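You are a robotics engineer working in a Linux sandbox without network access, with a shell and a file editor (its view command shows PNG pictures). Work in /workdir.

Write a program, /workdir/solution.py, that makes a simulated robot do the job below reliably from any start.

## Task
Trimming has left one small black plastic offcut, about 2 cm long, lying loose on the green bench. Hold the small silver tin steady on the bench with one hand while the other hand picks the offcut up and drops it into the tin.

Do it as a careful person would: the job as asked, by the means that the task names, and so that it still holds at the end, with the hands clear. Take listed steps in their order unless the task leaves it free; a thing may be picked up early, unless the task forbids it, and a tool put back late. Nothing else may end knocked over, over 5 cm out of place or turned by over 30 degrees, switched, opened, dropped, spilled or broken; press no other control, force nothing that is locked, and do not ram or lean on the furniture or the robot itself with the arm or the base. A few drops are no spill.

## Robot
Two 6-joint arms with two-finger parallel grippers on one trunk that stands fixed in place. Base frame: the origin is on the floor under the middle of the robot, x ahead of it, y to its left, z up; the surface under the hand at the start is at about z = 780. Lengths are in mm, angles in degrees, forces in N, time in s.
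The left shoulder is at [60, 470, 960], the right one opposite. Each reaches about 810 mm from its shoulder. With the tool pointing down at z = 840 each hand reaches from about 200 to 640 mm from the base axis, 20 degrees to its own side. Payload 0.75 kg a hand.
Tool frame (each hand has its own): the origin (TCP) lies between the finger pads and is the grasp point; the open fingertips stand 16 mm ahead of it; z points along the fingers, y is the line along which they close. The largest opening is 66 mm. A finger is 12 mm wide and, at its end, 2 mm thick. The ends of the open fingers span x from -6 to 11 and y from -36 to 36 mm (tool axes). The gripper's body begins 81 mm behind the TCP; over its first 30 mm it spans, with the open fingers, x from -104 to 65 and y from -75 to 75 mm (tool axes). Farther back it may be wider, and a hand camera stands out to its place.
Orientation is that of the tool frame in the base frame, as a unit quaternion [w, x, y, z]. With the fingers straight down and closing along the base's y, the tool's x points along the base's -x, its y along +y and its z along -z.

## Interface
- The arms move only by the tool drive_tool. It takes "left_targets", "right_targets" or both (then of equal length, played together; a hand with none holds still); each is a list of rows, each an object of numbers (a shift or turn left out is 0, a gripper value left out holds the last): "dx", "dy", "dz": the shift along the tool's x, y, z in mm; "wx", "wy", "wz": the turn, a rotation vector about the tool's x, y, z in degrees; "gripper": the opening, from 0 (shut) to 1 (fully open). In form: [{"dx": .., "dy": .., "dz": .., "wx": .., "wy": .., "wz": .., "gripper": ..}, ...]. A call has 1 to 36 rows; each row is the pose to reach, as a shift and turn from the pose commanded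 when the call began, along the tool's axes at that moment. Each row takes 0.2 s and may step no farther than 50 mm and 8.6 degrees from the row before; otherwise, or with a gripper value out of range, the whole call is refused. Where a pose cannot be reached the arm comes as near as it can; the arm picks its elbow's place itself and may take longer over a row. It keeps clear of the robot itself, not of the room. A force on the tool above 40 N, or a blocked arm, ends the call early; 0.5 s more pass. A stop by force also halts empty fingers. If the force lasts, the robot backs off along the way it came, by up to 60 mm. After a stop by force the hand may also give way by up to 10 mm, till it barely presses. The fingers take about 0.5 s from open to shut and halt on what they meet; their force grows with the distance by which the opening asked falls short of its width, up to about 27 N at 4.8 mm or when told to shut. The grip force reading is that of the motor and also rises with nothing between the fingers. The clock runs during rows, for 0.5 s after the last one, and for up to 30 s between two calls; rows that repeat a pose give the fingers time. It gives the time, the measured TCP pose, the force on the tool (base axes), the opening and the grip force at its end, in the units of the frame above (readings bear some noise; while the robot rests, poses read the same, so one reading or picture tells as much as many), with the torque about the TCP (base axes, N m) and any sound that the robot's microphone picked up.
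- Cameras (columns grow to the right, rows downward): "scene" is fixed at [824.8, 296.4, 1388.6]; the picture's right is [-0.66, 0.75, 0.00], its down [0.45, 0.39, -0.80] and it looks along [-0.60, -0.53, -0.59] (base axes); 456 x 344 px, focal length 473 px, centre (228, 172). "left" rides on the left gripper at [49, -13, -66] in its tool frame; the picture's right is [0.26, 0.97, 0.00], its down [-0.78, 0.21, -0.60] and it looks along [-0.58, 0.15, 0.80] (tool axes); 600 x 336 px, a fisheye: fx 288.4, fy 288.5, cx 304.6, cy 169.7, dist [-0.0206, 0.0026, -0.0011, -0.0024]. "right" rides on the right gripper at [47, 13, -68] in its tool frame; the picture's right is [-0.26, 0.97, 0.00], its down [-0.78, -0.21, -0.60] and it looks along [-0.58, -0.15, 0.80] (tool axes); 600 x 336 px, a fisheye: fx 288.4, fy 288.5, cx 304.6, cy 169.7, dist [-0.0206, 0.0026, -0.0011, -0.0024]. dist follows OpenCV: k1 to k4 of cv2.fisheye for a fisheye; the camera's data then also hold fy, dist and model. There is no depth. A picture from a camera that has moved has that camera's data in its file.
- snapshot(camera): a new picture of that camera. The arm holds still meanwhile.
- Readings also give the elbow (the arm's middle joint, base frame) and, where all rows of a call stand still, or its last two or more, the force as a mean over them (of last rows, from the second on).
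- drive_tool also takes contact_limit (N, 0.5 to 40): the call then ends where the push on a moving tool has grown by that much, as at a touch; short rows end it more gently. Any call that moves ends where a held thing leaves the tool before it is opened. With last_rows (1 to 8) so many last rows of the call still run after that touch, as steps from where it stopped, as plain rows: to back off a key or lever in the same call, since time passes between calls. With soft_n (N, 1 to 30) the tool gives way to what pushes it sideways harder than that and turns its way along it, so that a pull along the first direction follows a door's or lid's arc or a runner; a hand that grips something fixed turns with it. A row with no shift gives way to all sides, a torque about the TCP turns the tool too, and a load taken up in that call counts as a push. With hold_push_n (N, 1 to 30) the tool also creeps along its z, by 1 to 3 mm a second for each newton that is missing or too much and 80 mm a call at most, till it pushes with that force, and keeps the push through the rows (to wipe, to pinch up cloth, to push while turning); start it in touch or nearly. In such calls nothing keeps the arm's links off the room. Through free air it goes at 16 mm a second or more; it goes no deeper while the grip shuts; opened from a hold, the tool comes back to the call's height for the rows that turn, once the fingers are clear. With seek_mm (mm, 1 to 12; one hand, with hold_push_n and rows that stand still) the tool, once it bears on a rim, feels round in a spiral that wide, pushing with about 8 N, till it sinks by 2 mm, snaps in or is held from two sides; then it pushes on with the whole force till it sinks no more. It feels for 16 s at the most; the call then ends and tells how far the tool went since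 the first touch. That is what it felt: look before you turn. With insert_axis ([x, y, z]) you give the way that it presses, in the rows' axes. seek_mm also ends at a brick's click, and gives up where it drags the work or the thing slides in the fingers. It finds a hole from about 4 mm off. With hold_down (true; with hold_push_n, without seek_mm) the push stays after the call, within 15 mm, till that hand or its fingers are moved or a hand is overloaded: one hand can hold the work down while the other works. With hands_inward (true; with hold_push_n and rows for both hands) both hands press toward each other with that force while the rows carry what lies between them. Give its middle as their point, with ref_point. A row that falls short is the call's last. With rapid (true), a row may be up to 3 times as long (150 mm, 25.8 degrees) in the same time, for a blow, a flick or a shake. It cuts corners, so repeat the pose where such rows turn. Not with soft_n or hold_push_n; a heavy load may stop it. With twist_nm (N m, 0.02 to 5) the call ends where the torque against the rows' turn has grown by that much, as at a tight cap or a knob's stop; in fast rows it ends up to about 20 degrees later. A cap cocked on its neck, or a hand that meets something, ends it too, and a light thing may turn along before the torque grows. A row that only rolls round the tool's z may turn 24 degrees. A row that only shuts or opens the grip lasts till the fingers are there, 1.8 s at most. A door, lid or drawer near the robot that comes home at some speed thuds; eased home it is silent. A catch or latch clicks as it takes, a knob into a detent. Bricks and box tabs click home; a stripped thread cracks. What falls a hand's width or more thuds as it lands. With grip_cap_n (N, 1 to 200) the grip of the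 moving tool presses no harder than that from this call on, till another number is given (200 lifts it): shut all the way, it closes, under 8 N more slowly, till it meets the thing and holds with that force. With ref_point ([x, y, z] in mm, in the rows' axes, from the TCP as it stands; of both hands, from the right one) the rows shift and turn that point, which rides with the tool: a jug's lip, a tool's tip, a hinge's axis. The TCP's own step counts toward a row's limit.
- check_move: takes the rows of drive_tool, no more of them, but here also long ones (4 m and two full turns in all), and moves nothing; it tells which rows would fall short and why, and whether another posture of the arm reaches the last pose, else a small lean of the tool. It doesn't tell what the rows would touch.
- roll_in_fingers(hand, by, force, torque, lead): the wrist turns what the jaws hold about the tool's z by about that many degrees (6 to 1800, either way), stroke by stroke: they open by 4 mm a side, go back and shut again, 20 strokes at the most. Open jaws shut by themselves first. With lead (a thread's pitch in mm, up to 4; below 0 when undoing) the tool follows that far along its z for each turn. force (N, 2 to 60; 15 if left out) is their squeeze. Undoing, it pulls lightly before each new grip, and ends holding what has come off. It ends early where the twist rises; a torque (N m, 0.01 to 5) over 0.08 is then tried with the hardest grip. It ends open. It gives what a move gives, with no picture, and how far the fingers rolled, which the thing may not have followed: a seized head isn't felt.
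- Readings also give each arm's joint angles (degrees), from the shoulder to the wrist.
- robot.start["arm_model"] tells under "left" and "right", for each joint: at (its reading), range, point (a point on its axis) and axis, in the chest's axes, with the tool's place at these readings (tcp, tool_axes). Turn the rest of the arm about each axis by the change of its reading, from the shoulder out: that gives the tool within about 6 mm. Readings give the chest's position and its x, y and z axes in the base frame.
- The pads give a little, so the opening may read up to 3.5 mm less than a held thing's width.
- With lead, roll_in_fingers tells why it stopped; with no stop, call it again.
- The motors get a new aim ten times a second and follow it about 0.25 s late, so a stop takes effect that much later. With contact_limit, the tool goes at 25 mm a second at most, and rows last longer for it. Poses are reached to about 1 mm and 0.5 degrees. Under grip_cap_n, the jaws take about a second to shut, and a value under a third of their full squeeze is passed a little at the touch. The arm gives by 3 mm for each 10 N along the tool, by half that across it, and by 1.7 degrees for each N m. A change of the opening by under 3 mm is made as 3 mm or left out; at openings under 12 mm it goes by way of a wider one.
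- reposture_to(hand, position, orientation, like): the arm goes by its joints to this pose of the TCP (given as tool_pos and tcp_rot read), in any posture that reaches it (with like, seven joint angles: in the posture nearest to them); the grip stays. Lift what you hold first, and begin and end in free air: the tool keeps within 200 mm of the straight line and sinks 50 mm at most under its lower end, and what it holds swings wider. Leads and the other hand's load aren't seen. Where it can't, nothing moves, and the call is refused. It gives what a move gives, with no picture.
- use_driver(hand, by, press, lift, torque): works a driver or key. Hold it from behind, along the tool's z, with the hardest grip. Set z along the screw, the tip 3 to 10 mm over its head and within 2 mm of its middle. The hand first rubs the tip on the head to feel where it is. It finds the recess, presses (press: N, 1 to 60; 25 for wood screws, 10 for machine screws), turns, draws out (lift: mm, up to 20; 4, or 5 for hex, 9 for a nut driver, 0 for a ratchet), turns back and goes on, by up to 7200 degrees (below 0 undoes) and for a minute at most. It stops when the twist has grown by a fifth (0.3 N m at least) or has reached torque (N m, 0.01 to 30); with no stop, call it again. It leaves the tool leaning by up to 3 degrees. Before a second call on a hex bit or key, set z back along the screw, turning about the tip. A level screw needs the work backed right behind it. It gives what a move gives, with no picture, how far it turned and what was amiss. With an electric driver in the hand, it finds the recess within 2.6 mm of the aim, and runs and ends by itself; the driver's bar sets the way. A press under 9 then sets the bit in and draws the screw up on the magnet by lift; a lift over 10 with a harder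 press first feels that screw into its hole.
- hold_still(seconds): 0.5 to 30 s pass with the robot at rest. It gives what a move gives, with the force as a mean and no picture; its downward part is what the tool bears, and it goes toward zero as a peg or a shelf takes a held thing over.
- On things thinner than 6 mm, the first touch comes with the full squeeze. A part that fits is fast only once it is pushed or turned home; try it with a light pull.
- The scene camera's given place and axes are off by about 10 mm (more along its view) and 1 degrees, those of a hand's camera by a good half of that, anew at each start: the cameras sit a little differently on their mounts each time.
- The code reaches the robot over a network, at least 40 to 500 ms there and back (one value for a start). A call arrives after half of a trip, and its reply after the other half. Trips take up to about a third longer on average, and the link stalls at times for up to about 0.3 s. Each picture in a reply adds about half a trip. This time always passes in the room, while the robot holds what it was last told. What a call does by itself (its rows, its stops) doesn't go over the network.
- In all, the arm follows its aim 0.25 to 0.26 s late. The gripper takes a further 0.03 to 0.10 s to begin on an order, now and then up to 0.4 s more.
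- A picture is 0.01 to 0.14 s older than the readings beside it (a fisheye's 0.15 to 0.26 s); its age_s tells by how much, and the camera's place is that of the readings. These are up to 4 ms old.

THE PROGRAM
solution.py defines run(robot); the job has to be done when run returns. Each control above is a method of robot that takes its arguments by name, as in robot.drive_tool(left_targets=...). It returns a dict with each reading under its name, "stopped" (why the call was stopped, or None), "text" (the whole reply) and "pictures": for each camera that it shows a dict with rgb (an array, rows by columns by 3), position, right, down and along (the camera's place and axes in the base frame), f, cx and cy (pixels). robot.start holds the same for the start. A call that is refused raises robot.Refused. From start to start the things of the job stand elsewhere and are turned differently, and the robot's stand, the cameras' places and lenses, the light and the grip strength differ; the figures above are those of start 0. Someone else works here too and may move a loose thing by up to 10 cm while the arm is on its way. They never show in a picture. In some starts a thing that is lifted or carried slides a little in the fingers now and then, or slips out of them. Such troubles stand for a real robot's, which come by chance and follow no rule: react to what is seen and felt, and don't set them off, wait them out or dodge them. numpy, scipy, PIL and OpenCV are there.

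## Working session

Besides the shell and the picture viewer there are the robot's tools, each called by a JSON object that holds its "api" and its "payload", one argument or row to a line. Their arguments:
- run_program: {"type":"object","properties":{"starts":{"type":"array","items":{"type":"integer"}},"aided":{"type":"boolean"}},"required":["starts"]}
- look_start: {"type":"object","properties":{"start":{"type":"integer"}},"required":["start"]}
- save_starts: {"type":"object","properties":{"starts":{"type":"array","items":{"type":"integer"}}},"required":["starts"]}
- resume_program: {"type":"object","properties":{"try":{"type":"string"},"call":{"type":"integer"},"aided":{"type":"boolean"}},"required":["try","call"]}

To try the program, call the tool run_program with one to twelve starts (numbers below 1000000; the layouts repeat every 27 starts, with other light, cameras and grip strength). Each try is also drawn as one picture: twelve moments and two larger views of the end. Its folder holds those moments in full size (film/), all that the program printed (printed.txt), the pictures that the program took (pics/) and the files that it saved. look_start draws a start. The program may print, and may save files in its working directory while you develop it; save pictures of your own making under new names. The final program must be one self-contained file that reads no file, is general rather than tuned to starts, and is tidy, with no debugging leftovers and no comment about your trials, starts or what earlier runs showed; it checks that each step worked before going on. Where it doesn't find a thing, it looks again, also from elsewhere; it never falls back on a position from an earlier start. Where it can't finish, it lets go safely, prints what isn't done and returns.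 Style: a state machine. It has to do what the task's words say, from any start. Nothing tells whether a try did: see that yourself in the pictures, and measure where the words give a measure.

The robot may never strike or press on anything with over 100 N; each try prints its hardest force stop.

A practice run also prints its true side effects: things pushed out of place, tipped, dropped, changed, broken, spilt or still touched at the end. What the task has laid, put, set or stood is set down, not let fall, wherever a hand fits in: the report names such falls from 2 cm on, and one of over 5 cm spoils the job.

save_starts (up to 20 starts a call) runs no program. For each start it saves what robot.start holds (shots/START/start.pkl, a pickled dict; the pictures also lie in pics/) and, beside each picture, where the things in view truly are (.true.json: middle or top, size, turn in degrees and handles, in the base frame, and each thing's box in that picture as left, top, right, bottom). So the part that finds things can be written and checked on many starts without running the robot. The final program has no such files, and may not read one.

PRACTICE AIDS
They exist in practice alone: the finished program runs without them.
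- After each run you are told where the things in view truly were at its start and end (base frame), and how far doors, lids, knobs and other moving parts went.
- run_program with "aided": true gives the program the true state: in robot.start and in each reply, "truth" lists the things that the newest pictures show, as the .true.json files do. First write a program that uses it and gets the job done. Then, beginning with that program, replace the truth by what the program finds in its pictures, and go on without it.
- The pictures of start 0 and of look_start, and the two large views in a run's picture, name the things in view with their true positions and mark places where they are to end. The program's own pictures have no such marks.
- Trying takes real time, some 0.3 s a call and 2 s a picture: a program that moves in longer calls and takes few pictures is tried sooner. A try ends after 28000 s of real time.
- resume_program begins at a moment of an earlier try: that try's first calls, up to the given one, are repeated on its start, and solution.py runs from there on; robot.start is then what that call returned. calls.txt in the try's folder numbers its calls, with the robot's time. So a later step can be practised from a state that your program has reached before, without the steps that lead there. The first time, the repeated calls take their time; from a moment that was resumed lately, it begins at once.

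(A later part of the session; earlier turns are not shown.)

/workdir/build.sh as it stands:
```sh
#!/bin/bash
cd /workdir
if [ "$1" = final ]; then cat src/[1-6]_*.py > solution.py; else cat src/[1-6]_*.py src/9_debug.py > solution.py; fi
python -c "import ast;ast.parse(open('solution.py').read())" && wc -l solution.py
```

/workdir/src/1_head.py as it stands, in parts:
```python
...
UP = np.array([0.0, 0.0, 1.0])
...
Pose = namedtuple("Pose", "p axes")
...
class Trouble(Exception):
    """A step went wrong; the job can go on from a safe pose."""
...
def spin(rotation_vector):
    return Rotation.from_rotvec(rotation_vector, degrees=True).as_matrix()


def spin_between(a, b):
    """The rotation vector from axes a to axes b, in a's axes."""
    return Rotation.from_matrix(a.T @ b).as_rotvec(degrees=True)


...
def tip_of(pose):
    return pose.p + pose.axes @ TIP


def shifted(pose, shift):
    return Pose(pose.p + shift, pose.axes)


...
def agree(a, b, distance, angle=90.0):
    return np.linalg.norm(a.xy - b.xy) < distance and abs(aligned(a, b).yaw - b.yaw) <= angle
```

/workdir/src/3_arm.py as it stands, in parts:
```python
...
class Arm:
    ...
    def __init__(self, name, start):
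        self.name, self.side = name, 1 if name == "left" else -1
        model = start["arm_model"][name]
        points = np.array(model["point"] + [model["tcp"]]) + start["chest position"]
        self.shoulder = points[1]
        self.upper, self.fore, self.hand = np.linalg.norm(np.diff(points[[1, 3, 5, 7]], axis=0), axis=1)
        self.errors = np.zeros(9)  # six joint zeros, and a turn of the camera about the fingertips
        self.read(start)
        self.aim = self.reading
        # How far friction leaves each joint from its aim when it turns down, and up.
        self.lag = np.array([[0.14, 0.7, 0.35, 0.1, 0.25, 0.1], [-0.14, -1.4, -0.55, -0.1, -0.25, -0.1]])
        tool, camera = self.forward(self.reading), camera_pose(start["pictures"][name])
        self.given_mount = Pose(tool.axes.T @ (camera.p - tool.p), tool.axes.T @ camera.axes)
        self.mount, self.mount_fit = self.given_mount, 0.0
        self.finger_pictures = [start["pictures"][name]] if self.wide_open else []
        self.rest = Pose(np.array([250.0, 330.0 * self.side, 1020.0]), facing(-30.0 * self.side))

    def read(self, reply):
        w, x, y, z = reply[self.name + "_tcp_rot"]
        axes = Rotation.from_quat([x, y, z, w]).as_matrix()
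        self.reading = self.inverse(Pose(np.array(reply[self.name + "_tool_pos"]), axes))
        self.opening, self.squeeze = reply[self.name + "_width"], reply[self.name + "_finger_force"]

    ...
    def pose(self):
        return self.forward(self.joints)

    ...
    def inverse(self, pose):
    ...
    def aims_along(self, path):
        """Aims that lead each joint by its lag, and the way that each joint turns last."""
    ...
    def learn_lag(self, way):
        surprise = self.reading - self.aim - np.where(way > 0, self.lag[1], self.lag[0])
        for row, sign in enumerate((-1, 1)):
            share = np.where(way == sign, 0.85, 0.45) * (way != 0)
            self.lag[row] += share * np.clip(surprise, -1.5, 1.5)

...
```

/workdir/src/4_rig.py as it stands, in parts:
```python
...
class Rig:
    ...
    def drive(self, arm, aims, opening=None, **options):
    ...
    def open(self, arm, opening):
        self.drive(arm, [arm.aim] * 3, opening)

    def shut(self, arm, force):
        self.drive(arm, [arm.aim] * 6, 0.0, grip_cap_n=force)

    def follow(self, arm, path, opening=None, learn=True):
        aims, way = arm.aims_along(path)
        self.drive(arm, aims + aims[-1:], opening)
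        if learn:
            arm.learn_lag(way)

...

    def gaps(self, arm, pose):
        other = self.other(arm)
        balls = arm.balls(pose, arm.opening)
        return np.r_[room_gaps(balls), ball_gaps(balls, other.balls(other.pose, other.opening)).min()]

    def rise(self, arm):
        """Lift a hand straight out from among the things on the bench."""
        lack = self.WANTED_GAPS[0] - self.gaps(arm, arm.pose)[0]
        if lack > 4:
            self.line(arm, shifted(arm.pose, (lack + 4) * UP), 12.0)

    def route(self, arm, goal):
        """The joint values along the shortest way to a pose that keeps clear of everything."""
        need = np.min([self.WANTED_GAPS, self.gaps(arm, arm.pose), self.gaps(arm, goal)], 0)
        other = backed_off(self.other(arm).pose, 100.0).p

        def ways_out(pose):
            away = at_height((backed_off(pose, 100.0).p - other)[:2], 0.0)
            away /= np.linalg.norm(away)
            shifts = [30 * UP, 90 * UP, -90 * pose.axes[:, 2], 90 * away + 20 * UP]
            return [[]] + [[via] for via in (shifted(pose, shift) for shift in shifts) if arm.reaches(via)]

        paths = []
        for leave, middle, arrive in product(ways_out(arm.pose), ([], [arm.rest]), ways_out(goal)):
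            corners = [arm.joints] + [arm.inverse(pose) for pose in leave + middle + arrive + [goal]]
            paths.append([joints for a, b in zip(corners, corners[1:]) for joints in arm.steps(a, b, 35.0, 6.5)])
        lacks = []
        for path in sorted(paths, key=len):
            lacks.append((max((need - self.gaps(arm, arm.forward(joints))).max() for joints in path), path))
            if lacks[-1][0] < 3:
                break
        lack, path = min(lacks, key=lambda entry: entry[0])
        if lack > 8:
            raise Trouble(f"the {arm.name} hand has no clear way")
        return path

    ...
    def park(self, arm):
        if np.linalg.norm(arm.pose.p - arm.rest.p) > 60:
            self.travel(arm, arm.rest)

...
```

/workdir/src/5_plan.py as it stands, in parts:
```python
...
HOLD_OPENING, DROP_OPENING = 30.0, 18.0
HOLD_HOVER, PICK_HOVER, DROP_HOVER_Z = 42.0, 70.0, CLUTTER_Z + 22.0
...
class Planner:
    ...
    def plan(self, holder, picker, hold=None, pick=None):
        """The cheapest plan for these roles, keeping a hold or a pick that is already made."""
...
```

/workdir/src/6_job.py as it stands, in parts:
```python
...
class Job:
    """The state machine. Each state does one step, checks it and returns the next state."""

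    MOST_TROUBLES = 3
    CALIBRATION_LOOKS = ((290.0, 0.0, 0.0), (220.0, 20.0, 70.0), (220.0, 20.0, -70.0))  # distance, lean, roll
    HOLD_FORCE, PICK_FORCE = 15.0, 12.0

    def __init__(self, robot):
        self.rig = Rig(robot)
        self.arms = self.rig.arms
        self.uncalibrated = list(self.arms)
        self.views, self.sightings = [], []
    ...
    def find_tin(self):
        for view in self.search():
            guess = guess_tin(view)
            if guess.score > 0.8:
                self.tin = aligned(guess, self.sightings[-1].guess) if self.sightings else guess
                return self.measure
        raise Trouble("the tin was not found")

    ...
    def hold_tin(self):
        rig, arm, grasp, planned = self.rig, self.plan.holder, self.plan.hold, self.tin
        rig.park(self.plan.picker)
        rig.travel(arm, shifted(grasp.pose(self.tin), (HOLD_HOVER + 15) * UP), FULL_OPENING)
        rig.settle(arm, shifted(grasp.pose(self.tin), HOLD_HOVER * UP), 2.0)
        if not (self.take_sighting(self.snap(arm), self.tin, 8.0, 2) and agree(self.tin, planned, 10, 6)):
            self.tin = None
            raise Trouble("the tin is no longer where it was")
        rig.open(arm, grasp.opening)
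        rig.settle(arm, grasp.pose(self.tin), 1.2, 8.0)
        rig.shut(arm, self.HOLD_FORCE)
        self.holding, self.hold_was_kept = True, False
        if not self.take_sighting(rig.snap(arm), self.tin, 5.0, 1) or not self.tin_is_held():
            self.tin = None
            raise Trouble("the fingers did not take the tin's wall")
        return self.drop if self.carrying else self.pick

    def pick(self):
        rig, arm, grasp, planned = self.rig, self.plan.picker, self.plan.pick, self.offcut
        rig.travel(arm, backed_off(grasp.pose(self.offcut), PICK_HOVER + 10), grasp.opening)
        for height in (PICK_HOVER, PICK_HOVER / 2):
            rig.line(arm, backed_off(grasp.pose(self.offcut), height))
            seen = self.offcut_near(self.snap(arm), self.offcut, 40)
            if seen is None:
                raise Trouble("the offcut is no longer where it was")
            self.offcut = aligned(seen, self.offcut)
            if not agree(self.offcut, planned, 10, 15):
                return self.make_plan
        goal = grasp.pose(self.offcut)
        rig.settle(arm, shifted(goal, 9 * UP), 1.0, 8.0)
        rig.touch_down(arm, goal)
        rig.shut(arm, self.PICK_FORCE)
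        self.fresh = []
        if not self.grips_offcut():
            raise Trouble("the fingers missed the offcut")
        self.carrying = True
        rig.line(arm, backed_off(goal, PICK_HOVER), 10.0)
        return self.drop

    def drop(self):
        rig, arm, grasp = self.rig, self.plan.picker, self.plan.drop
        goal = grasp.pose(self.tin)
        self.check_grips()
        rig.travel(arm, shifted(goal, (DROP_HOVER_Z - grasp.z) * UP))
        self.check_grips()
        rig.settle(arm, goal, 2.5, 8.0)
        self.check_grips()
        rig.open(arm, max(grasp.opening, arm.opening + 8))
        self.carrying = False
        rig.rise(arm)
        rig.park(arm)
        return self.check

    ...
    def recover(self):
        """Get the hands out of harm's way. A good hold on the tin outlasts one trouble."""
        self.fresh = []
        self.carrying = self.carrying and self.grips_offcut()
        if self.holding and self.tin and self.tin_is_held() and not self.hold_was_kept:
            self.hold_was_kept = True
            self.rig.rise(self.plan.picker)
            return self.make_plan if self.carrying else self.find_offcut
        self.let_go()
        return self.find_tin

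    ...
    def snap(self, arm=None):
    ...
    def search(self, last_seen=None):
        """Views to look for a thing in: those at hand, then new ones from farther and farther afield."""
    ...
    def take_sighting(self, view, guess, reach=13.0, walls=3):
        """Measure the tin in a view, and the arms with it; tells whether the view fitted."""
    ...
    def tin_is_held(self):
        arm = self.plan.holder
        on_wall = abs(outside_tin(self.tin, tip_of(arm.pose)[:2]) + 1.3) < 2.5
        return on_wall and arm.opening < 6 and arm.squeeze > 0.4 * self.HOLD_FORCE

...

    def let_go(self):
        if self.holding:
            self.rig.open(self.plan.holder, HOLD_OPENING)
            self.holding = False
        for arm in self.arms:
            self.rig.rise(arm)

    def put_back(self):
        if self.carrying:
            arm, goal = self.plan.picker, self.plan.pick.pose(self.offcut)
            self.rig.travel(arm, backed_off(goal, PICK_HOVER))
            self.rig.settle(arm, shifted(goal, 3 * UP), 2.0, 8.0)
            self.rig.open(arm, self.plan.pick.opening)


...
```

View /workdir/runs/008_start5/film.png

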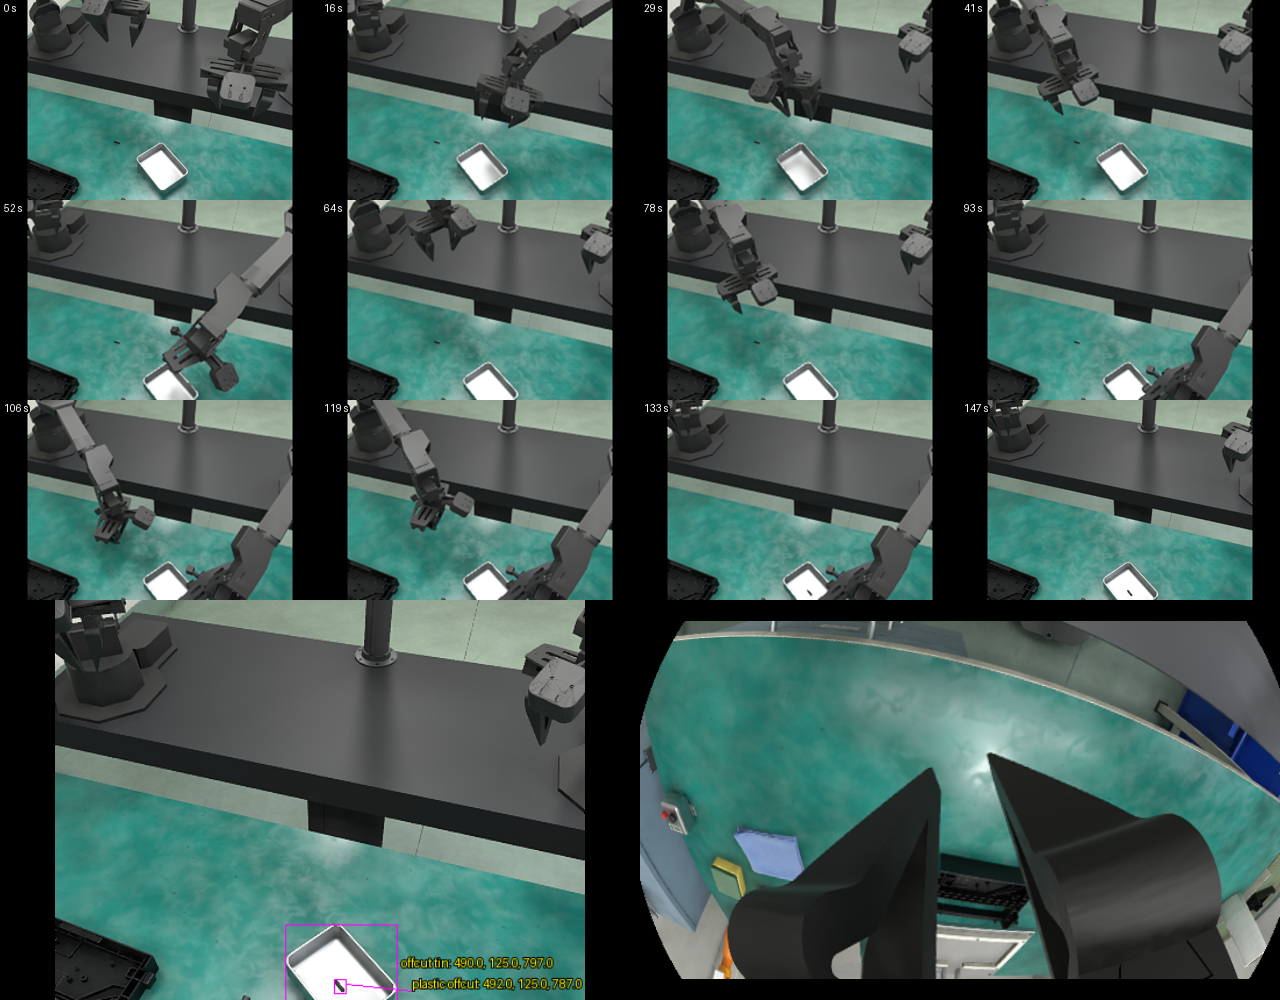

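```bash
cd /workdir && python - <<'EOF'
s=open('/workdir/src/3_arm.py').read()
s=s.replace("self.lag = np.array([[0.14, 0.7, 0.35, 0.1, 0.25, 0.1], [-0.14, -1.4, -0.55, -0.1, -0.25, -0.1]])",
            "self.lag = np.array([[0.14, 0.6, 0.55, 0.1, 0.25, 0.1], [-0.14, -1.5, -0.25, -0.1, -0.25, -0.1]])")
s=s.replace("share = np.where(way == sign, 0.85, 0.45) * (way != 0)","share = np.where(way == sign, 0.75, 0.15) * (way != 0)")
open('/workdir/src/3_arm.py','w').write(s)

s=open('/workdir/src/4_rig.py').read()
old=s[s.index("    def follow(self"):s.index("    def gaps(self")]
new='''    def follow(self, arm, path, opening=None, learn=False):
        aims, way = arm.aims_along(path)
        self.drive(arm, aims + aims[-1:], opening)
        if learn:
            arm.learn_lag(way)

    def line(self, arm, goal, step=20.0, learn=True):
        """Go straight to a pose; returns by how much the fingertips miss it."""
        start = arm.pose
        shift, swing = goal.p - start.p, spin_between(start.axes, goal.axes)
        count = int(max(np.linalg.norm(shift) / step, np.linalg.norm(swing) / 6)) + 1
        self.follow(arm, [arm.inverse(Pose(start.p + share * shift, start.axes @ spin(share * swing)))
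                          for share in np.arange(1, count + 1) / count], learn=learn)
        return tip_of(arm.pose) - tip_of(goal)

    def settle(self, arm, goal, tolerance):
        """Go slowly to a pose and correct till the fingertips are there; their height matters less."""
        for _ in range(4):
            miss = np.linalg.norm(self.line(arm, goal, 8.0) * [1, 1, 0.35])
            if miss < tolerance:
                return
        if miss > tolerance + 2.5:
            raise Trouble(f"the {arm.name} hand does not get to its place")

    def touch_down(self, arm, goal):
        """Lower the fingertips till they stall, which has to be on the bench."""
        height = np.inf
        for depth in (3.0, 6.0, 9.0):
            before, height = height, self.line(arm, shifted(goal, -depth * UP), 3.0, learn=False)[2] - depth
            if before - height < 1.0 and abs(height) < 3.5:
                return
        raise Trouble("the fingertips did not meet the bench where they should")

'''
s=s.replace(old,new)
old=s[s.index("        lack = self.WANTED_GAPS[0] - self.gaps"):s.index("    def route(self")]
new='''        for _ in range(3):
            lack = self.WANTED_GAPS[0] - self.gaps(arm, arm.pose)[0]
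            if lack > 3:
                self.line(arm, shifted(arm.pose, (lack + 5) * UP), 12.0)

'''
s=s.replace(old,new)
open('/workdir/src/4_rig.py','w').write(s)

s=open('/workdir/src/6_job.py').read()
s=s.replace("for view in self.search():","for view in self.search(self.tin):")
old=s[s.index("        rig.settle(arm, shifted(grasp.pose(self.tin), HOLD_HOVER * UP), 2.0)"):s.index("        return self.drop if self.carrying else self.pick\n\n    def pick")]
new='''        rig.line(arm, shifted(grasp.pose(self.tin), HOLD_HOVER * UP))
        if not (self.take_sighting(self.snap(arm), self.tin, 8.0, 2) and agree(self.tin, planned, 10, 6)):
            raise Trouble("the tin is no longer where it was")
        rig.open(arm, grasp.opening)
        rig.settle(arm, grasp.pose(self.tin), 1.5)
        rig.shut(arm, self.HOLD_FORCE)
        if not (self.take_sighting(rig.snap(arm), self.tin, 5.0, 1) and self.tin_is_held()):
            raise Trouble("the fingers did not take the tin's wall")
        self.holding, self.hold_was_kept = True, False
'''
s=s.replace(old,new)
s=s.replace("rig.settle(arm, shifted(goal, 9 * UP), 1.0, 8.0)","rig.settle(arm, shifted(goal, 10 * UP), 1.5)")
s=s.replace("rig.settle(arm, goal, 2.5, 8.0)","rig.settle(arm, goal, 3.0)")
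s=s.replace("self.rig.settle(arm, shifted(goal, 3 * UP), 2.0, 8.0)","self.rig.settle(arm, shifted(goal, 3 * UP), 3.0)")
s=s.replace("        rig.rise(arm)\n        rig.park(arm)\n","        rig.park(arm)\n")
s=s.replace("if self.holding and self.tin and self.tin_is_held()","if self.holding and self.tin_is_held()")
old=s[s.index("    def let_go(self):"):s.index("    def put_back")]
new='''    def let_go(self):
        """Open all fingers but those that carry the offcut, and lift both hands clear."""
        self.holding = False
        for arm in self.arms:
            if arm.opening < 10 and not (self.carrying and arm is self.plan.picker):
                self.rig.open(arm, HOLD_OPENING)
            self.rig.rise(arm)

'''
s=s.replace(old,new)
s=s.replace("MOST_TROUBLES = 3","MOST_TROUBLES = 5")
open('/workdir/src/6_job.py','w').write(s)
EOF
./build.sh
```

```text
1173 solution.py
```

{"api": "run_program", "payload": {
  "starts": [0,4,20,13,10,23],
  "aided": true
}}

```text
start 0: the program ran to its end; ended at 225 s after 99 calls; force stops 0; side effects: none; picture: runs/009_start0/film.png
truly, at the start (base frame, mm): offcut tin middle [419.0, -40.0, 797.0], turned 78.0 degrees; plastic offcut middle [539.0, -209.0, 783.0], turned -78.0 degrees; plastic frame middle [655.0, -243.0, 798.0], turned -94.0 degrees; sprue nippers middle [663.0, -83.0, 785.0], turned 6.0 degrees; black nipper handle middle [656.0, -41.0, 785.0], turned to 20.0 degrees (shut 0.0, open 20.0)
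truly, at the end (base frame, mm): offcut tin middle [405.0, 11.0, 797.0], turned 80.0 degrees; plastic offcut middle [389.0, 2.0, 787.0], turned -102.0 degrees
truly, parts that move: black nipper handle turns from 0 (shut) to 20 (open) degrees: 20 at the start, 20 to 20 on the way, 20 at the end; gauge switch slides from 0 (shut) to 18 (open) mm: 0 at the start, 0 to 0 on the way, 0 at the end; top drawer slides from 0 (shut) to 380 (open) mm: 0 at the start, 0 to 0 on the way, 0 at the end
all 77
   travel r [ 529.4 -195.9  875.3] miss [-1.3 -0.4 -2.2] q [ 34.  32. -41.  -9.  85. -66.] gaps [ 37. 271.  93.  79.]
   line r tip [ 531.1 -203.9  849.8] miss [-1.1 -0.1 -2.7] rot [-0.3  0.1 -0.2] F [6.0, 4.2, 6.0] lag [ 0.4  0.4 -1.5 -0.3]
   offcut 80 (array([ 533.8, -215.6]), 100, np.float64(0.97)) truth [539.0, -209.0, 783.0] -78.0
   line r tip [ 532.8 -209.6  815.3] miss [1.1 0.4 0.8] rot [-0.3  0.2 -0.3] F [5.2, 3.9, 5.9] lag [ 0.1  1.3 -1.6 -0.1]
   offcut 82 (array([ 533.9, -215.5]), 99, np.float64(0.98)) truth [539.0, -209.0, 783.0] -78.0
   line r tip [ 533.9 -215.5  790.9] miss [0.2 0.1 1.2] rot [-0.1 -0.   0. ] F [5.0, 4.2, 5.8] lag [ 0.   1.5 -1.6 -0.1]
   line r tip [ 533.9 -215.5  777.9] miss [-0.2 -0.   4. ] rot [ 0.1 -0.2  0.2] F [5.5, 3.8, 10.1] lag [ 0.   1.5 -1.6 -0.1]
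   line r tip [ 533.9 -215.5  774.9] miss [1.6 0.1 6.8] rot [ 0.5 -0.1  0.4] F [-21.1, -15.2, 10.9] lag [ 0.   1.5 -1.6 -0.1]
   shut r width 4.2 squeeze 13.1 tip [ 536.6 -213.3  781.7] F [-4.4, -2.7, 11.3]
   line r tip [ 532.  -203.4  849.8] miss [-1.7 -1.4 -7.9] rot [-0.6  0.3  0. ] F [-2.0, -2.5, -8.8] lag [-0.   1.4 -2.  -0.6]
== drop t 197.7 call 87
   grips [(2.3, 16.6), (4.4, 13.5)]
   travel r [382.6 -14.2 857.7] miss [ 0.9 -2.3 -0.7] q [ 49.  48. -81.  31.  30. -52.] gaps [ 20. 153. 248.  40.]
   grips [(2.3, 16.8), (4.4, 13.6)]
   line r tip [383.9  -8.  810. ] miss [ 1.  -3.3  1. ] rot [0.9 0.  0.2] F [3.5, 3.4, 5.7] lag [ 0.4  0.7 -1.9 -0.7]
   line r tip [383.9  -8.  810. ] miss [0.5 0.7 2. ] rot [-0.4 -0.1 -0.3] F [-12.3, -12.3, 3.6] lag [ 0.4  0.7 -1.9 -0.3]
   grips [(2.3, 16.6), (4.4, 14.2)]
   line r tip [385.3  -7.4 835.7] miss [ 0.6 -0.7 -1.4] rot [0.2 0.4 0.2] F [-2.2, -2.5, -10.7] lag [ 0.4  0.8 -2.  -0.2]
   travel r [ 250. -330. 1020.] miss [-4.  -0.4  3.8] q [  36.  103. -110.    1.   82.    6.] gaps [187. 187. 354. 356.]
== check t 210.0 call 93
   line l tip [462.    4.1 835.8] miss [-0.7  1.5 -2.5] rot [-0.4 -0.1 -0.1] F [6.3, -3.6, -7.8] lag [ 0.2  0.8 -2.  -0.2]
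   travel l [378.8  38.1 970.6] miss [1.7 0.1 0.4] q [-53.  39. -36.   0.  93.  -0.] gaps [134. 219. 240. 231.]
   sighting 98 True guess 1.00 walls 4 [403.    5.7] 168.5 misfit 0.6 truth [405.0, 11.0, 797.0] 80.0 [-1.1  0.4 -0.6  0.5 -2.4  0.3  0.2  0.2 -0. ] mount 1.00
== finish t 220.4 call 98
   travel l [ 250.  330. 1020.] miss [-0.8  3.2  3.8] q [ -36.  103. -110.   -0.   82.   -6.] gaps [187. 184. 352. 509.]
Done: the offcut is in the tin.
end t 224.9 calls 99 cpu 33

start 4: the program ran to its end; ended at 115 s after 56 calls; force stops 0; side effects: none; picture: runs/009_start4/film.png
truly, at the start (base frame, mm): offcut tin middle [415.0, 181.0, 797.0], turned 33.0 degrees; plastic offcut middle [524.0, 124.0, 783.0], turned -179.0 degrees; plastic frame middle [605.0, -193.0, 798.0], turned -94.0 degrees; black nipper handle middle [606.0, 296.0, 785.0], turned to 20.0 degrees (shut 0.0, open 20.0); sprue nippers middle [613.0, 254.0, 785.0], turned 6.0 degrees
truly, at the end (base frame, mm): offcut tin middle [412.0, 181.0, 797.0], turned 33.0 degrees; plastic offcut middle [414.0, 214.0, 787.0], turned 4.0 degrees; black nipper handle middle [606.0, 296.0, 785.0], turned to 20.0 degrees (shut 0.0, open 20.0); sprue nippers middle [613.0, 254.0, 785.0], turned 6.0 degrees
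truly, parts that move: black nipper handle turns from 0 (shut) to 20 (open) degrees: 20 at the start, 20 to 20 on the way, 20 at the end
138.4 812.8] miss [ 2.1  2.3 -0.6] rot [ 0.1  0.2 -0.2] F [-4.3, 1.5, 3.3] lag [-0.   0.7 -1.6  0.5]
   offcut 35 (array([531.1, 120.3]), -178, np.float64(0.74)) truth [524.0, 124.0, 783.0] -179.0
   line l tip [531.1 120.3 792.5] miss [-2.1 -0.3 -1. ] rot [-0.2  0.2 -0.3] F [-17.8, 9.6, 4.3] lag [ 0.2  0.6 -1.6 -0.1]
   line l tip [531.1 120.3 792.5] miss [-1.5  1.  -0.5] rot [ 0.4  0.2 -0.5] F [-20.9, 9.3, 3.0] lag [ 0.2  0.6 -1.6 -0.2]
   line l tip [531.1 120.3 792.5] miss [-0.8 -0.  -0.3] rot [ 0.1 -0.1  0.2] F [-18.2, 9.9, 3.2] lag [ 0.3  0.5 -1.6 -0.3]
   line l tip [531.1 120.3 779.5] miss [ 1.9 -2.1  3.4] rot [-0.2 -0.2  0.5] F [-13.6, 8.2, 7.4] lag [ 0.3  0.5 -1.6 -0.3]
   line l tip [531.1 120.3 776.5] miss [ 2.3 -2.6  6.5] rot [-0.3 -0.6  0.1] F [7.2, -2.1, 9.3] lag [ 0.3  0.5 -1.6 -0.3]
   shut l width 18.4 squeeze 10.1 tip [530.7 117.  782.6] F [-0.6, 0.6, 11.8]
   line l tip [530.2 155.3 843.1] miss [ 0.4 -0.3 -5.3] rot [ 0.2 -0.1  0.1] F [20.7, -10.1, -4.5] lag [ 0.2  0.6 -2.1 -0.3]
== drop t 82.7 call 42
   grips [(18.2, 10.0), (2.3, 16.7)]
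   travel l [418.2 224.8 856.3] miss [ 1.4 -0.4  1.8] q [ -27.   60.  -96.  -24.   46. -104.] gaps [ 23. 200. 202.  36.]
   grips [(18.2, 10.5), (2.3, 17.6)]
   line l tip [418.7 215.8 810. ] miss [ 1.7 -1.5  2.6] rot [0.4 0.3 0.2] F [4.1, -2.6, 5.1] lag [ 0.3  0.7 -2.  -0.3]
   grips [(18.2, 10.0), (2.3, 17.8)]
   line l tip [420.2 214.7 835.4] miss [1.  1.1 3.7] rot [ 0.1 -0.1  0.1] F [-4.5, 0.2, -9.0] lag [ 0.4  0.7 -1.7 -0.1]
   travel l [ 250.  330. 1020.] miss [-2.8  2.1  2.4] q [ -37.  103. -110.    0.   82.   -6.] gaps [186. 185. 354. 217.]
== check t 100.7 call 49
   line r tip [444.  126.3 836.1] miss [-1.7 -4.4 -9.3] rot [ 0.6  1.  -0.1] F [2.3, 4.2, -8.6] lag [ 0.6  0.8 -1.9 -0.3]
   line r tip [442.2 122.  836.1] miss [0.4 0.9 1.8] rot [-0.2 -0.5  0.1] F [9.9, 18.6, -6.5] lag [ 0.6  0.8 -1.7 -0.6]
   travel r [ 250. -330. 1020.] miss [-8.1 -2.9  2. ] q [  36.  104. -111.    1.   82.    5.] gaps [185. 183. 357. 509.]
   travel l [432.2 171.5 974.7] miss [ 0.5 -0.4 -5.7] q [-39.  36. -33.  -0. 113.   0.] gaps [134. 266. 149. 362.]
   sighting 55 True guess 0.94 walls 4 [419.7 180.4] 123.7 misfit 1.1 truth [412.0, 181.0, 797.0] 33.0 [-1.3  0.2 -0.4  2.5 -3.  -1.5 -0.2 -0.1 -0. ] mount 1.00
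== finish t 111.8 call 55
   travel l [ 250.  330. 1020.] miss [-2.9  2.2  2.5] q [ -36.  103. -110.   -0.   82.   -6.] gaps [186. 182. 353. 510.]
Done: the offcut is in the tin.
end t 115.4 calls 56 cpu 10

start 20: the program ran to its end; ended at 117 s after 57 calls; force stops 0; side effects: none; picture: runs/009_start20/film.png
truly, at the start (base frame, mm): offcut tin middle [532.0, 148.0, 797.0], turned 26.0 degrees; plastic offcut middle [336.0, 47.0, 783.0], turned 157.0 degrees; plastic frame middle [605.0, -193.0, 798.0], turned -94.0 degrees; sprue nippers middle [613.0, 260.0, 785.0], turned 6.0 degrees
truly, at the end (base frame, mm): offcut tin middle [532.0, 148.0, 797.0], turned 26.0 degrees; plastic offcut middle [535.0, 115.0, 787.0], turned 57.0 degrees; black nipper handle middle [606.0, 302.0, 785.0], turned to 20.0 degrees (shut 0.0, open 20.0); sprue nippers middle [613.0, 260.0, 785.0], turned 6.0 degrees; plastic frame middle [605.0, -193.0, 798.0], turned -94.0 degrees
truly, parts that move: black nipper handle turns from 0 (shut) to 20 (open) degrees: 20 at the start, 20 to 20 on the way, 20 at the end
7.]), 821.0, 300, 46))
== pick t 72.7 call 36
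   travel r [328.6  45.9 876.5] miss [-0.2 -0.8  5.5] q [ 63.  24. -24.  -0.  89. -95.] gaps [ 45. 144. 301. 139.]
   line r tip [331.9  44.6 850. ] miss [ 0.1 -0.5  1.8] rot [0.2 0.1 0. ] F [7.3, 13.4, 3.8] lag [ 0.7 -0.4 -1.7 -0.6]
   offcut 39 (array([332.8,  44.8]), 156, np.float64(1.0)) truth [336.0, 47.0, 783.0] 157.0
   line r tip [332.8  44.8 815. ] miss [1.3 0.9 4.8] rot [ 0.3  0.1 -0.2] F [3.5, 7.7, 6.0] lag [ 0.8 -0.  -1.7 -0.5]
   offcut 41 (array([332.8,  44.8]), 156, np.float64(1.0)) truth [336.0, 47.0, 783.0] 157.0
   line r tip [332.8  44.8 790. ] miss [0.6 1.6 2.4] rot [ 0.2 -0.2  0.5] F [4.1, 7.5, 5.8] lag [ 0.6  0.7 -1.7 -0.4]
   line r tip [332.8  44.8 790. ] miss [-0.7 -0.  -3.1] rot [-0.2  0.3 -0.2] F [18.4, 33.1, -3.8] lag [ 0.6  0.7 -2.  -0.3]
   line r tip [332.8  44.8 777. ] miss [ 0.7 -0.1  1.8] rot [ 0.   0.2 -0.2] F [10.6, 20.8, 11.4] lag [ 0.6  0.7 -2.  -0.3]
   line r tip [332.8  44.8 774. ] miss [1.  0.4 4.9] rot [ 0.4  0.2 -0.2] F [10.5, 21.9, 14.6] lag [ 0.6  0.7 -2.  -0.3]
   shut r width 4.3 squeeze 13.1 tip [333.5  44.3 778.8] F [-1.5, -2.1, 10.3]
   line r tip [332.8  44.8 850. ] miss [ 0.2 -0.1  0.2] rot [-0. -0.  0.] F [1.0, 0.3, -8.1] lag [ 0.6  0.8 -2.  -0.2]
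== drop t 92.8 call 47
   grips [(2.2, 18.2), (4.2, 12.9)]
   travel r [522.2 102.4 856.1] miss [0.2 1.3 3.6] q [ 50.  15. -23.   7.  36. -10.] gaps [ 24. 186. 142.  47.]
   grips [(2.2, 17.8), (4.2, 13.1)]
   line r tip [527.4 110.1 821. ] miss [-0.1 -1.5 -0.9] rot [0.2 0.2 0.3] F [5.9, 7.6, 5.0] lag [ 0.8  0.2 -2.  -0.3]
   grips [(2.2, 17.3), (4.2, 12.8)]
   line r tip [527.2 108.6 836.3] miss [-1.5 -0.4 -4.9] rot [-0.4  0.6 -0.1] F [-3.3, -3.0, -9.0] lag [ 0.8  0.3 -2.4 -0. ]
   travel r [ 250. -330. 1020.] miss [-1.3 -0.7  9. ] q [  36.  104. -110.    0.   82.    6.] gaps [192. 193. 354. 504.]
== check t 106.9 call 52
   line l tip [516.6 205.2 835.2] miss [-1.7  0.2 -6.3] rot [-0.7  0.6 -0. ] F [-2.8, 0.9, -8.9] lag [ 0.1  0.7 -2.3  0.1]
   travel l [493.7 170.7 969.4] miss [0.4 0.4 0.2] q [-35.  42. -41.   0.  91.  -0.] gaps [133. 304. 108. 392.]
   sighting 56 True guess 0.98 walls 4 [528.9 146.4] 115.5 misfit 0.8 truth [532.0, 148.0, 797.0] 26.0 [ 0.6  0.1 -0.  -2.2  0.8  1.7 -0.  -0.1 -0. ] mount 1.00
== finish t 113.0 call 56
   travel l [ 250.  330. 1020.] miss [-2.   0.2  4.3] q [ -37.  103. -110.   -0.   82.   -6.] gaps [187. 184. 353. 508.]
Done: the offcut is in the tin.
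end t 117.2 calls 57 cpu 10

start 13: the program ran to its end; ended at 131 s after 59 calls; force stops 0; side effects: none; picture: runs/009_start13/film.png
truly, at the start (base frame, mm): offcut tin middle [310.0, 24.0, 797.0], turned -180.0 degrees; plastic offcut middle [388.0, -39.0, 783.0], turned 145.0 degrees; black nipper handle middle [465.0, 143.0, 785.0], turned to 20.0 degrees (shut 0.0, open 20.0); sprue nippers middle [472.0, 101.0, 785.0], turned 6.0 degrees; plastic frame middle [605.0, -193.0, 798.0], turned -94.0 degrees
truly, at the end (base frame, mm): offcut tin middle [299.0, 76.0, 797.0], turned -179.0 degrees; plastic offcut middle [287.0, 64.0, 787.0], turned -149.0 degrees; black nipper handle middle [465.0, 143.0, 785.0], turned to 20.0 degrees (shut 0.0, open 20.0); sprue nippers middle [472.0, 101.0, 785.0], turned 6.0 degrees
truly, parts that move: black nipper handle turns from 0 (shut) to 20 (open) degrees: 20 at the start, 20 to 20 on the way, 20 at the end
 walls 2 [301.3  77.4] 90.7 misfit 1.8 truth [299.0, 76.0, 798.0] -179.0 [-1.  -0.4  0.2  2.8 -1.5  4.5  0.2  0.1  0. ] mount 1.00
== pick t 90.0 call 39
   travel r [406.3 -50.  875.3] miss [-1.1 -0.9 -4. ] q [ 47.  34. -46.  10.  80.  79.] gaps [ 36. 217. 182.  74.]
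   line r tip [399.6 -45.4 849.8] miss [-1.8 -0.9 -3.8] rot [ 0.3 -0.1 -0.2] F [3.1, 1.5, 5.0] lag [ 0.6  0.  -1.5 -0.4]
   offcut 42 (array([390.8, -38. ]), 144, np.float64(0.98)) truth [388.0, -39.0, 783.0] 145.0
   line r tip [395.7 -41.5 815.3] miss [ 1.5 -0.2  1.3] rot [-0.  -0.  -0.2] F [5.0, 3.4, 5.5] lag [ 0.5  0.4 -1.5 -0.3]
   offcut 44 (array([391.2, -38.5]), 143, np.float64(0.99)) truth [388.0, -39.0, 783.0] 145.0
   line r tip [391.2 -38.5 790.9] miss [0.5 0.2 0.4] rot [ 0.  -0.   0.4] F [4.1, 3.3, 5.4] lag [ 0.4  0.6 -1.5 -0.2]
   line r tip [391.2 -38.5 777.9] miss [-0.4 -0.1  3.6] rot [ 0. -0.  0.] F [3.1, 3.0, 9.8] lag [ 0.4  0.6 -1.5 -0.2]
   line r tip [391.2 -38.5 774.9] miss [-0.3  0.   6.6] rot [ 0. -0.  0.] F [-1.1, -3.1, 13.1] lag [ 0.4  0.6 -1.5 -0.2]
   shut r width 4.3 squeeze 11.0 tip [390.9 -38.4 781.5] F [-8.2, -10.8, 12.2]
   line r tip [400.9 -45.7 849.8] miss [-0.   0.3 -6.1] rot [ 0.7  0.1 -0.1] F [-2.1, -1.3, -8.7] lag [ 0.3  0.7 -2.4  0.4]
== drop t 107.6 call 49
   grips [(2.3, 15.2), (4.5, 12.3)]
   travel r [279.1  58.  857.7] miss [-1.6 -4.6 -2.2] q [ 76.  43. -73. -37.  42.  69.] gaps [ 19.  45. 384.  57.]
   grips [(2.3, 14.7), (4.5, 11.8)]
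   line r tip [284.5  61.2 810. ] miss [1.1 0.1 2.1] rot [-0.2 -0.1 -0.1] F [-0.9, 1.6, 4.1] lag [ 0.5  0.7 -2.3  0.3]
   grips [(2.3, 14.9), (4.5, 12.3)]
   line r tip [285.8  61.3 835.8] miss [ 0.6 -0.2 -0.4] rot [ 0.2 -0.1 -0.1] F [0.3, -0.3, -9.9] lag [ 0.5  0.7 -2.4  0.4]
   travel r [ 250. -330. 1020.] miss [-3.3 -1.3  4.9] q [  36.  104. -110.    0.   82.    6.] gaps [188. 188. 355. 387.]
== check t 120.5 call 54
   line l tip [310.3 135.7 835.9] miss [-0.1  0.1 -0.7] rot [-0.3  0.2 -0. ] F [-2.7, 2.8, -8.9] lag [ 0.4  0.6 -1.8  0. ]
   travel l [308.1  66.3 974.6] miss [ 1.3  0.3 -2.7] q [-58.  37. -35.   0. 113.   0.] gaps [137. 164. 294. 222.]
   sighting 58 True guess 0.98 walls 4 [301.5  76.8] 90.7 misfit 1.1 truth [299.0, 76.0, 797.0] -179.0 [-1.  -0.5  0.3  2.8 -1.3  4.4  0.2  0.1  0. ] mount 1.00
== finish t 126.5 call 58
   travel l [ 250.  330. 1020.] miss [-2.5  1.8  4.6] q [ -36.  103. -110.   -0.   82.   -6.] gaps [188. 184. 353. 508.]
Done: the offcut is in the tin.
end t 130.5 calls 59 cpu 23

start 10: the program ran to its end; ended at 136 s after 62 calls; force stops 0; side effects: none; picture: runs/009_start10/film.png
truly, at the start (base frame, mm): offcut tin middle [369.0, -125.0, 797.0], turned -14.0 degrees; plastic offcut middle [371.0, -237.0, 783.0], turned -168.0 degrees; sprue nippers middle [613.0, 7.0, 785.0], turned 6.0 degrees; black nipper handle middle [606.0, 48.0, 785.0], turned to 20.0 degrees (shut 0.0, open 20.0); plastic frame middle [605.0, -193.0, 798.0], turned -94.0 degrees; top drawer middle [426.0, -525.0, 650.0], slid to 0.0 (shut 0.0, open 380.0); blue wiping cloth middle [615.0, -570.0, 783.0], its own corners [[551.0, -513.0, 781.0], [550.0, -519.0, 783.0], [553.0, -519.0, 784.0], [556.0, -514.0, 786.0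]], 27% lying open
truly, at the end (base frame, mm): offcut tin middle [453.0, -84.0, 797.0], turned -16.0 degrees; plastic offcut middle [463.0, -115.0, 787.0], turned -106.0 degrees
truly, parts that move: black nipper handle turns from 0 (shut) to 20 (open) degrees: 20 at the start, 20 to 20 on the way, 20 at the end; top drawer slides from 0 (shut) to 380 (open) mm: 0 at the start, 0 to 0 on the way, 0 at the end; gauge switch slides from 0 (shut) to 18 (open) mm: 0 at the start, 0 to 0 on the way, 0 at the end
876.5] miss [-0.4 -1.9 -2.3] q [ 36.  63. -95.  -0.  59.  24.] gaps [ 38. 178. 213.  90.]
   line r tip [ 373.6 -238.2  850. ] miss [-0.3 -0.9 -3. ] rot [ 0.3  0.4 -0. ] F [-0.9, -0.3, 4.2] lag [ 0.3  0.6 -1.6 -0.2]
   offcut 43 (array([ 374.6, -237.4]), -167, np.float64(0.96)) truth [371.0, -237.0, 783.0] -168.0
   line r tip [ 374.6 -237.4  815. ] miss [-0.2  0.   0.7] rot [ 0.2  0.2 -0.1] F [4.6, 2.8, 5.7] lag [ 0.2  0.8 -1.6 -0.2]
   offcut 45 (array([ 374.2, -237.6]), -167, np.float64(0.98)) truth [371.0, -237.0, 783.0] -168.0
   line r tip [ 374.2 -237.6  790. ] miss [ 0.8 -0.2  0.1] rot [-0.  -0.2  0.2] F [4.1, 2.8, 5.4] lag [ 0.3  0.7 -1.6 -0.2]
   line r tip [ 374.2 -237.6  777. ] miss [-0.5 -1.1  2.1] rot [ 0.1 -0.  -0. ] F [-1.9, -1.4, 10.9] lag [ 0.3  0.7 -1.6 -0.2]
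   line r tip [ 374.2 -237.6  774. ] miss [-0.4 -0.7  5.1] rot [ 0.  -0.1 -0. ] F [-18.2, -14.4, 16.5] lag [ 0.3  0.7 -1.6 -0.2]
   shut r width 4.2 squeeze 14.0 tip [ 375.4 -237.7  778.9] F [-8.5, -7.1, 16.5]
   line r tip [ 374.2 -237.6  850. ] miss [-1.4 -0.6 -1. ] rot [ 0.1 -0.  -0.1] F [-2.4, -3.1, -9.4] lag [ 0.3  0.6 -1.5 -0.5]
== drop t 106.6 call 50
   grips [(2.2, 17.6), (4.2, 14.6)]
   travel r [ 464.1 -125.6  857.7] miss [0.9 0.9 0.2] q [ 32.  50. -84.  40.  36. -71.] gaps [ 21. 224. 169.  44.]
   grips [(2.2, 17.3), (4.2, 14.4)]
   line r tip [ 465.8 -119.6  810. ] miss [ 0.  -0.5  0.1] rot [ 0.   0.3 -0.1] F [4.2, 1.9, 6.3] lag [ 0.3  0.7 -1.5 -0.5]
   grips [(2.2, 17.5), (4.2, 14.6)]
   line r tip [ 466.  -119.5  835.7] miss [-0.6 -0.6 -4.4] rot [-0.4  0.6 -0.4] F [-3.4, -1.2, -8.7] lag [ 0.2  0.8 -1.9 -0.3]
   travel r [ 250. -330. 1020.] miss [-1.3 -1.1  3.6] q [  36.  103. -109.    0.   82.    6.] gaps [187. 188. 352. 263.]
== check t 118.4 call 55
   line l tip [462.9 -25.2 835.7] miss [-0.8  1.5 -4.6] rot [ 0.4 -0.5  0.2] F [-0.4, 2.7, -7.2] lag [ 0.8  0.3 -1.8 -0.3]
   travel l [ 250.  330. 1020.] miss [-0.1  1.4  6.1] q [ -36.  103. -109.   -0.   82.   -6.] gaps [189. 189. 351. 507.]
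   travel r [ 427.5 -113.8  969.1] miss [ 0.6 -0.5 -1.2] q [ 44.  46. -48.  -0.  88.  -0.] gaps [131. 261. 183. 317.]
   sighting 61 True guess 1.00 walls 4 [457.2 -84.4] 74.3 misfit 1.0 truth [453.0, -84.0, 797.0] -16.0 [ 1.3 -0.1 -0.1 -2.9 -2.  -1.8 -0.2 -0.4 -0. ] mount 1.00
== finish t 131.8 call 61
   travel r [ 250. -330. 1020.] miss [-3.4  1.8  2.2] q [  37.  103. -110.    1.   82.    7.] gaps [185. 182. 353. 505.]
Done: the offcut is in the tin.
end t 136.1 calls 62 cpu 17

start 23: the program ran to its end; ended at 119 s after 46 calls; force stops 0; side effects: none; picture: runs/009_start23/film.png
truly, at the start (base frame, mm): offcut tin middle [343.0, 23.0, 797.0], turned -142.0 degrees; plastic offcut middle [489.0, -60.0, 783.0], turned -80.0 degrees; sprue nippers middle [613.0, 111.0, 785.0], turned 6.0 degrees; black nipper handle middle [606.0, 153.0, 785.0], turned to 20.0 degrees (shut 0.0, open 20.0); plastic frame middle [605.0, -143.0, 798.0], turned -94.0 degrees
truly, at the end (base frame, mm): offcut tin middle [343.0, 23.0, 797.0], turned -142.0 degrees; plastic offcut middle [348.0, -9.0, 787.0], turned -52.0 degrees; top drawer middle [426.0, -475.0, 650.0], slid to 0.0 (shut 0.0, open 380.0)
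truly, parts that move: black nipper handle turns from 0 (shut) to 20 (open) degrees: 20 at the start, 20 to 20 on the way, 20 at the end; top drawer slides from 0 (shut) to 380 (open) mm: 0 at the start, 0 to 0 on the way, 0 at the end
2 [343.6  22.5] 128.0 misfit 1.7 truth [343.0, 23.0, 797.0] -142.0 [-0.5 -0.2  0.   1.1 -0.6 -0.3  0.1 -0.2  0. ] mount 0.98
== pick t 68.4 call 26
   travel r [490.8 -75.2 876.5] miss [-0.6 -2.7 -1.2] q [ 39.  29. -36.   9.  78. -62.] gaps [ 38. 256. 125.  97.]
   line r tip [490.6 -74.1 849.8] miss [-0.1 -1.3 -0.6] rot [-0.2  0.1  0.3] F [-12.3, -11.2, 1.7] lag [ 0.6  0.5 -1.5 -0.3]
   offcut 29 (array([489.5, -63.3]), 101, np.float64(0.99)) truth [489.0, -60.0, 783.0] -80.0
   line r tip [490.6 -69.3 815.3] miss [-1.2  0.6 -3.1] rot [-0.2  0.1  0.1] F [3.5, 2.2, 5.6] lag [ 0.4  0.5 -1.5 -0.3]
   offcut 31 (array([489.3, -64.2]), 100, np.float64(0.99)) truth [489.0, -60.0, 783.0] -80.0
   line r tip [489.3 -64.2 790.9] miss [-0.4 -0.9 -1.4] rot [-0.1  0.1  0.1] F [-1.8, -1.6, 4.5] lag [ 0.4  0.3 -1.5 -0.4]
   line r tip [489.3 -64.2 777.9] miss [-1.  -1.2  1.1] rot [-0.4  0.3 -0.2] F [-5.8, -6.3, 7.0] lag [ 0.4  0.3 -1.5 -0.4]
   line r tip [489.3 -64.2 774.9] miss [ 0.2 -0.5  4.1] rot [-0.2  0.2 -0.2] F [-20.6, -18.5, 8.1] lag [ 0.4  0.3 -1.5 -0.4]
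   shut r width 4.7 squeeze 12.3 tip [490.8 -63.6 778.8] F [12.1, 8.9, 13.3]
   line r tip [491.4 -76.2 849.8] miss [-1.7  0.1 -7.9] rot [-0.6  0.5 -0.1] F [0.1, 0.6, -8.1] lag [ 0.2  0.3 -2.2 -0.1]
== drop t 89.7 call 36
   grips [(2.5, 14.0), (4.3, 12.1)]
   travel r [353.8 -18.1 857.7] miss [2.9 0.3 1. ] q [ 45.  38. -62.  37.  66. -99.] gaps [ 22. 179. 235.  44.]
   grips [(2.5, 14.5), (4.3, 11.8)]
   line r tip [349.9 -13.2 810. ] miss [0.4 0.  2.9] rot [ 0.3  0.5 -0.2] F [-0.2, -1.0, 6.0] lag [ 0.6  0.2 -2.2 -0.1]
   grips [(2.5, 14.5), (4.3, 12.5)]
   line r tip [350.4 -13.2 835.8] miss [0.4 0.2 0.2] rot [-0. -0. -0.] F [1.2, 1.3, -8.5] lag [ 0.6  0.3 -2.2 -0. ]
   travel r [ 250. -330. 1020.] miss [-0.3 -1.   7.3] q [  36.  103. -109.    0.   82.    6.] gaps [191. 191. 352. 376.]
== check t 103.8 call 41
   line l tip [316.   75.9 835.8] miss [-1.2  0.8 -1.5] rot [-0.2  0.1  0. ] F [-1.0, -0.2, -9.7] lag [ 0.7  0.4 -1.5 -0.5]
   travel l [335.7  35.  974.2] miss [ 1.6 -0.4  0.5] q [-58.  34. -26.   0. 108.  -0.] gaps [139. 186. 275. 202.]
   sighting 45 True guess 0.96 walls 4 [342.9  23.1] 128.0 misfit 1.0 truth [343.0, 23.0, 797.0] -142.0 [-0.6  0.  -0.3  1.1 -0.8 -0.5  0.1 -0.2 -0. ] mount 0.98
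== finish t 113.0 call 45
   travel l [ 250.  330. 1020.] miss [-0.4  2.7  3. ] q [ -36.  103. -110.   -0.   82.   -6.] gaps [186. 183. 350. 509.]
Done: the offcut is in the tin.
end t 118.5 calls 46 cpu 12
```

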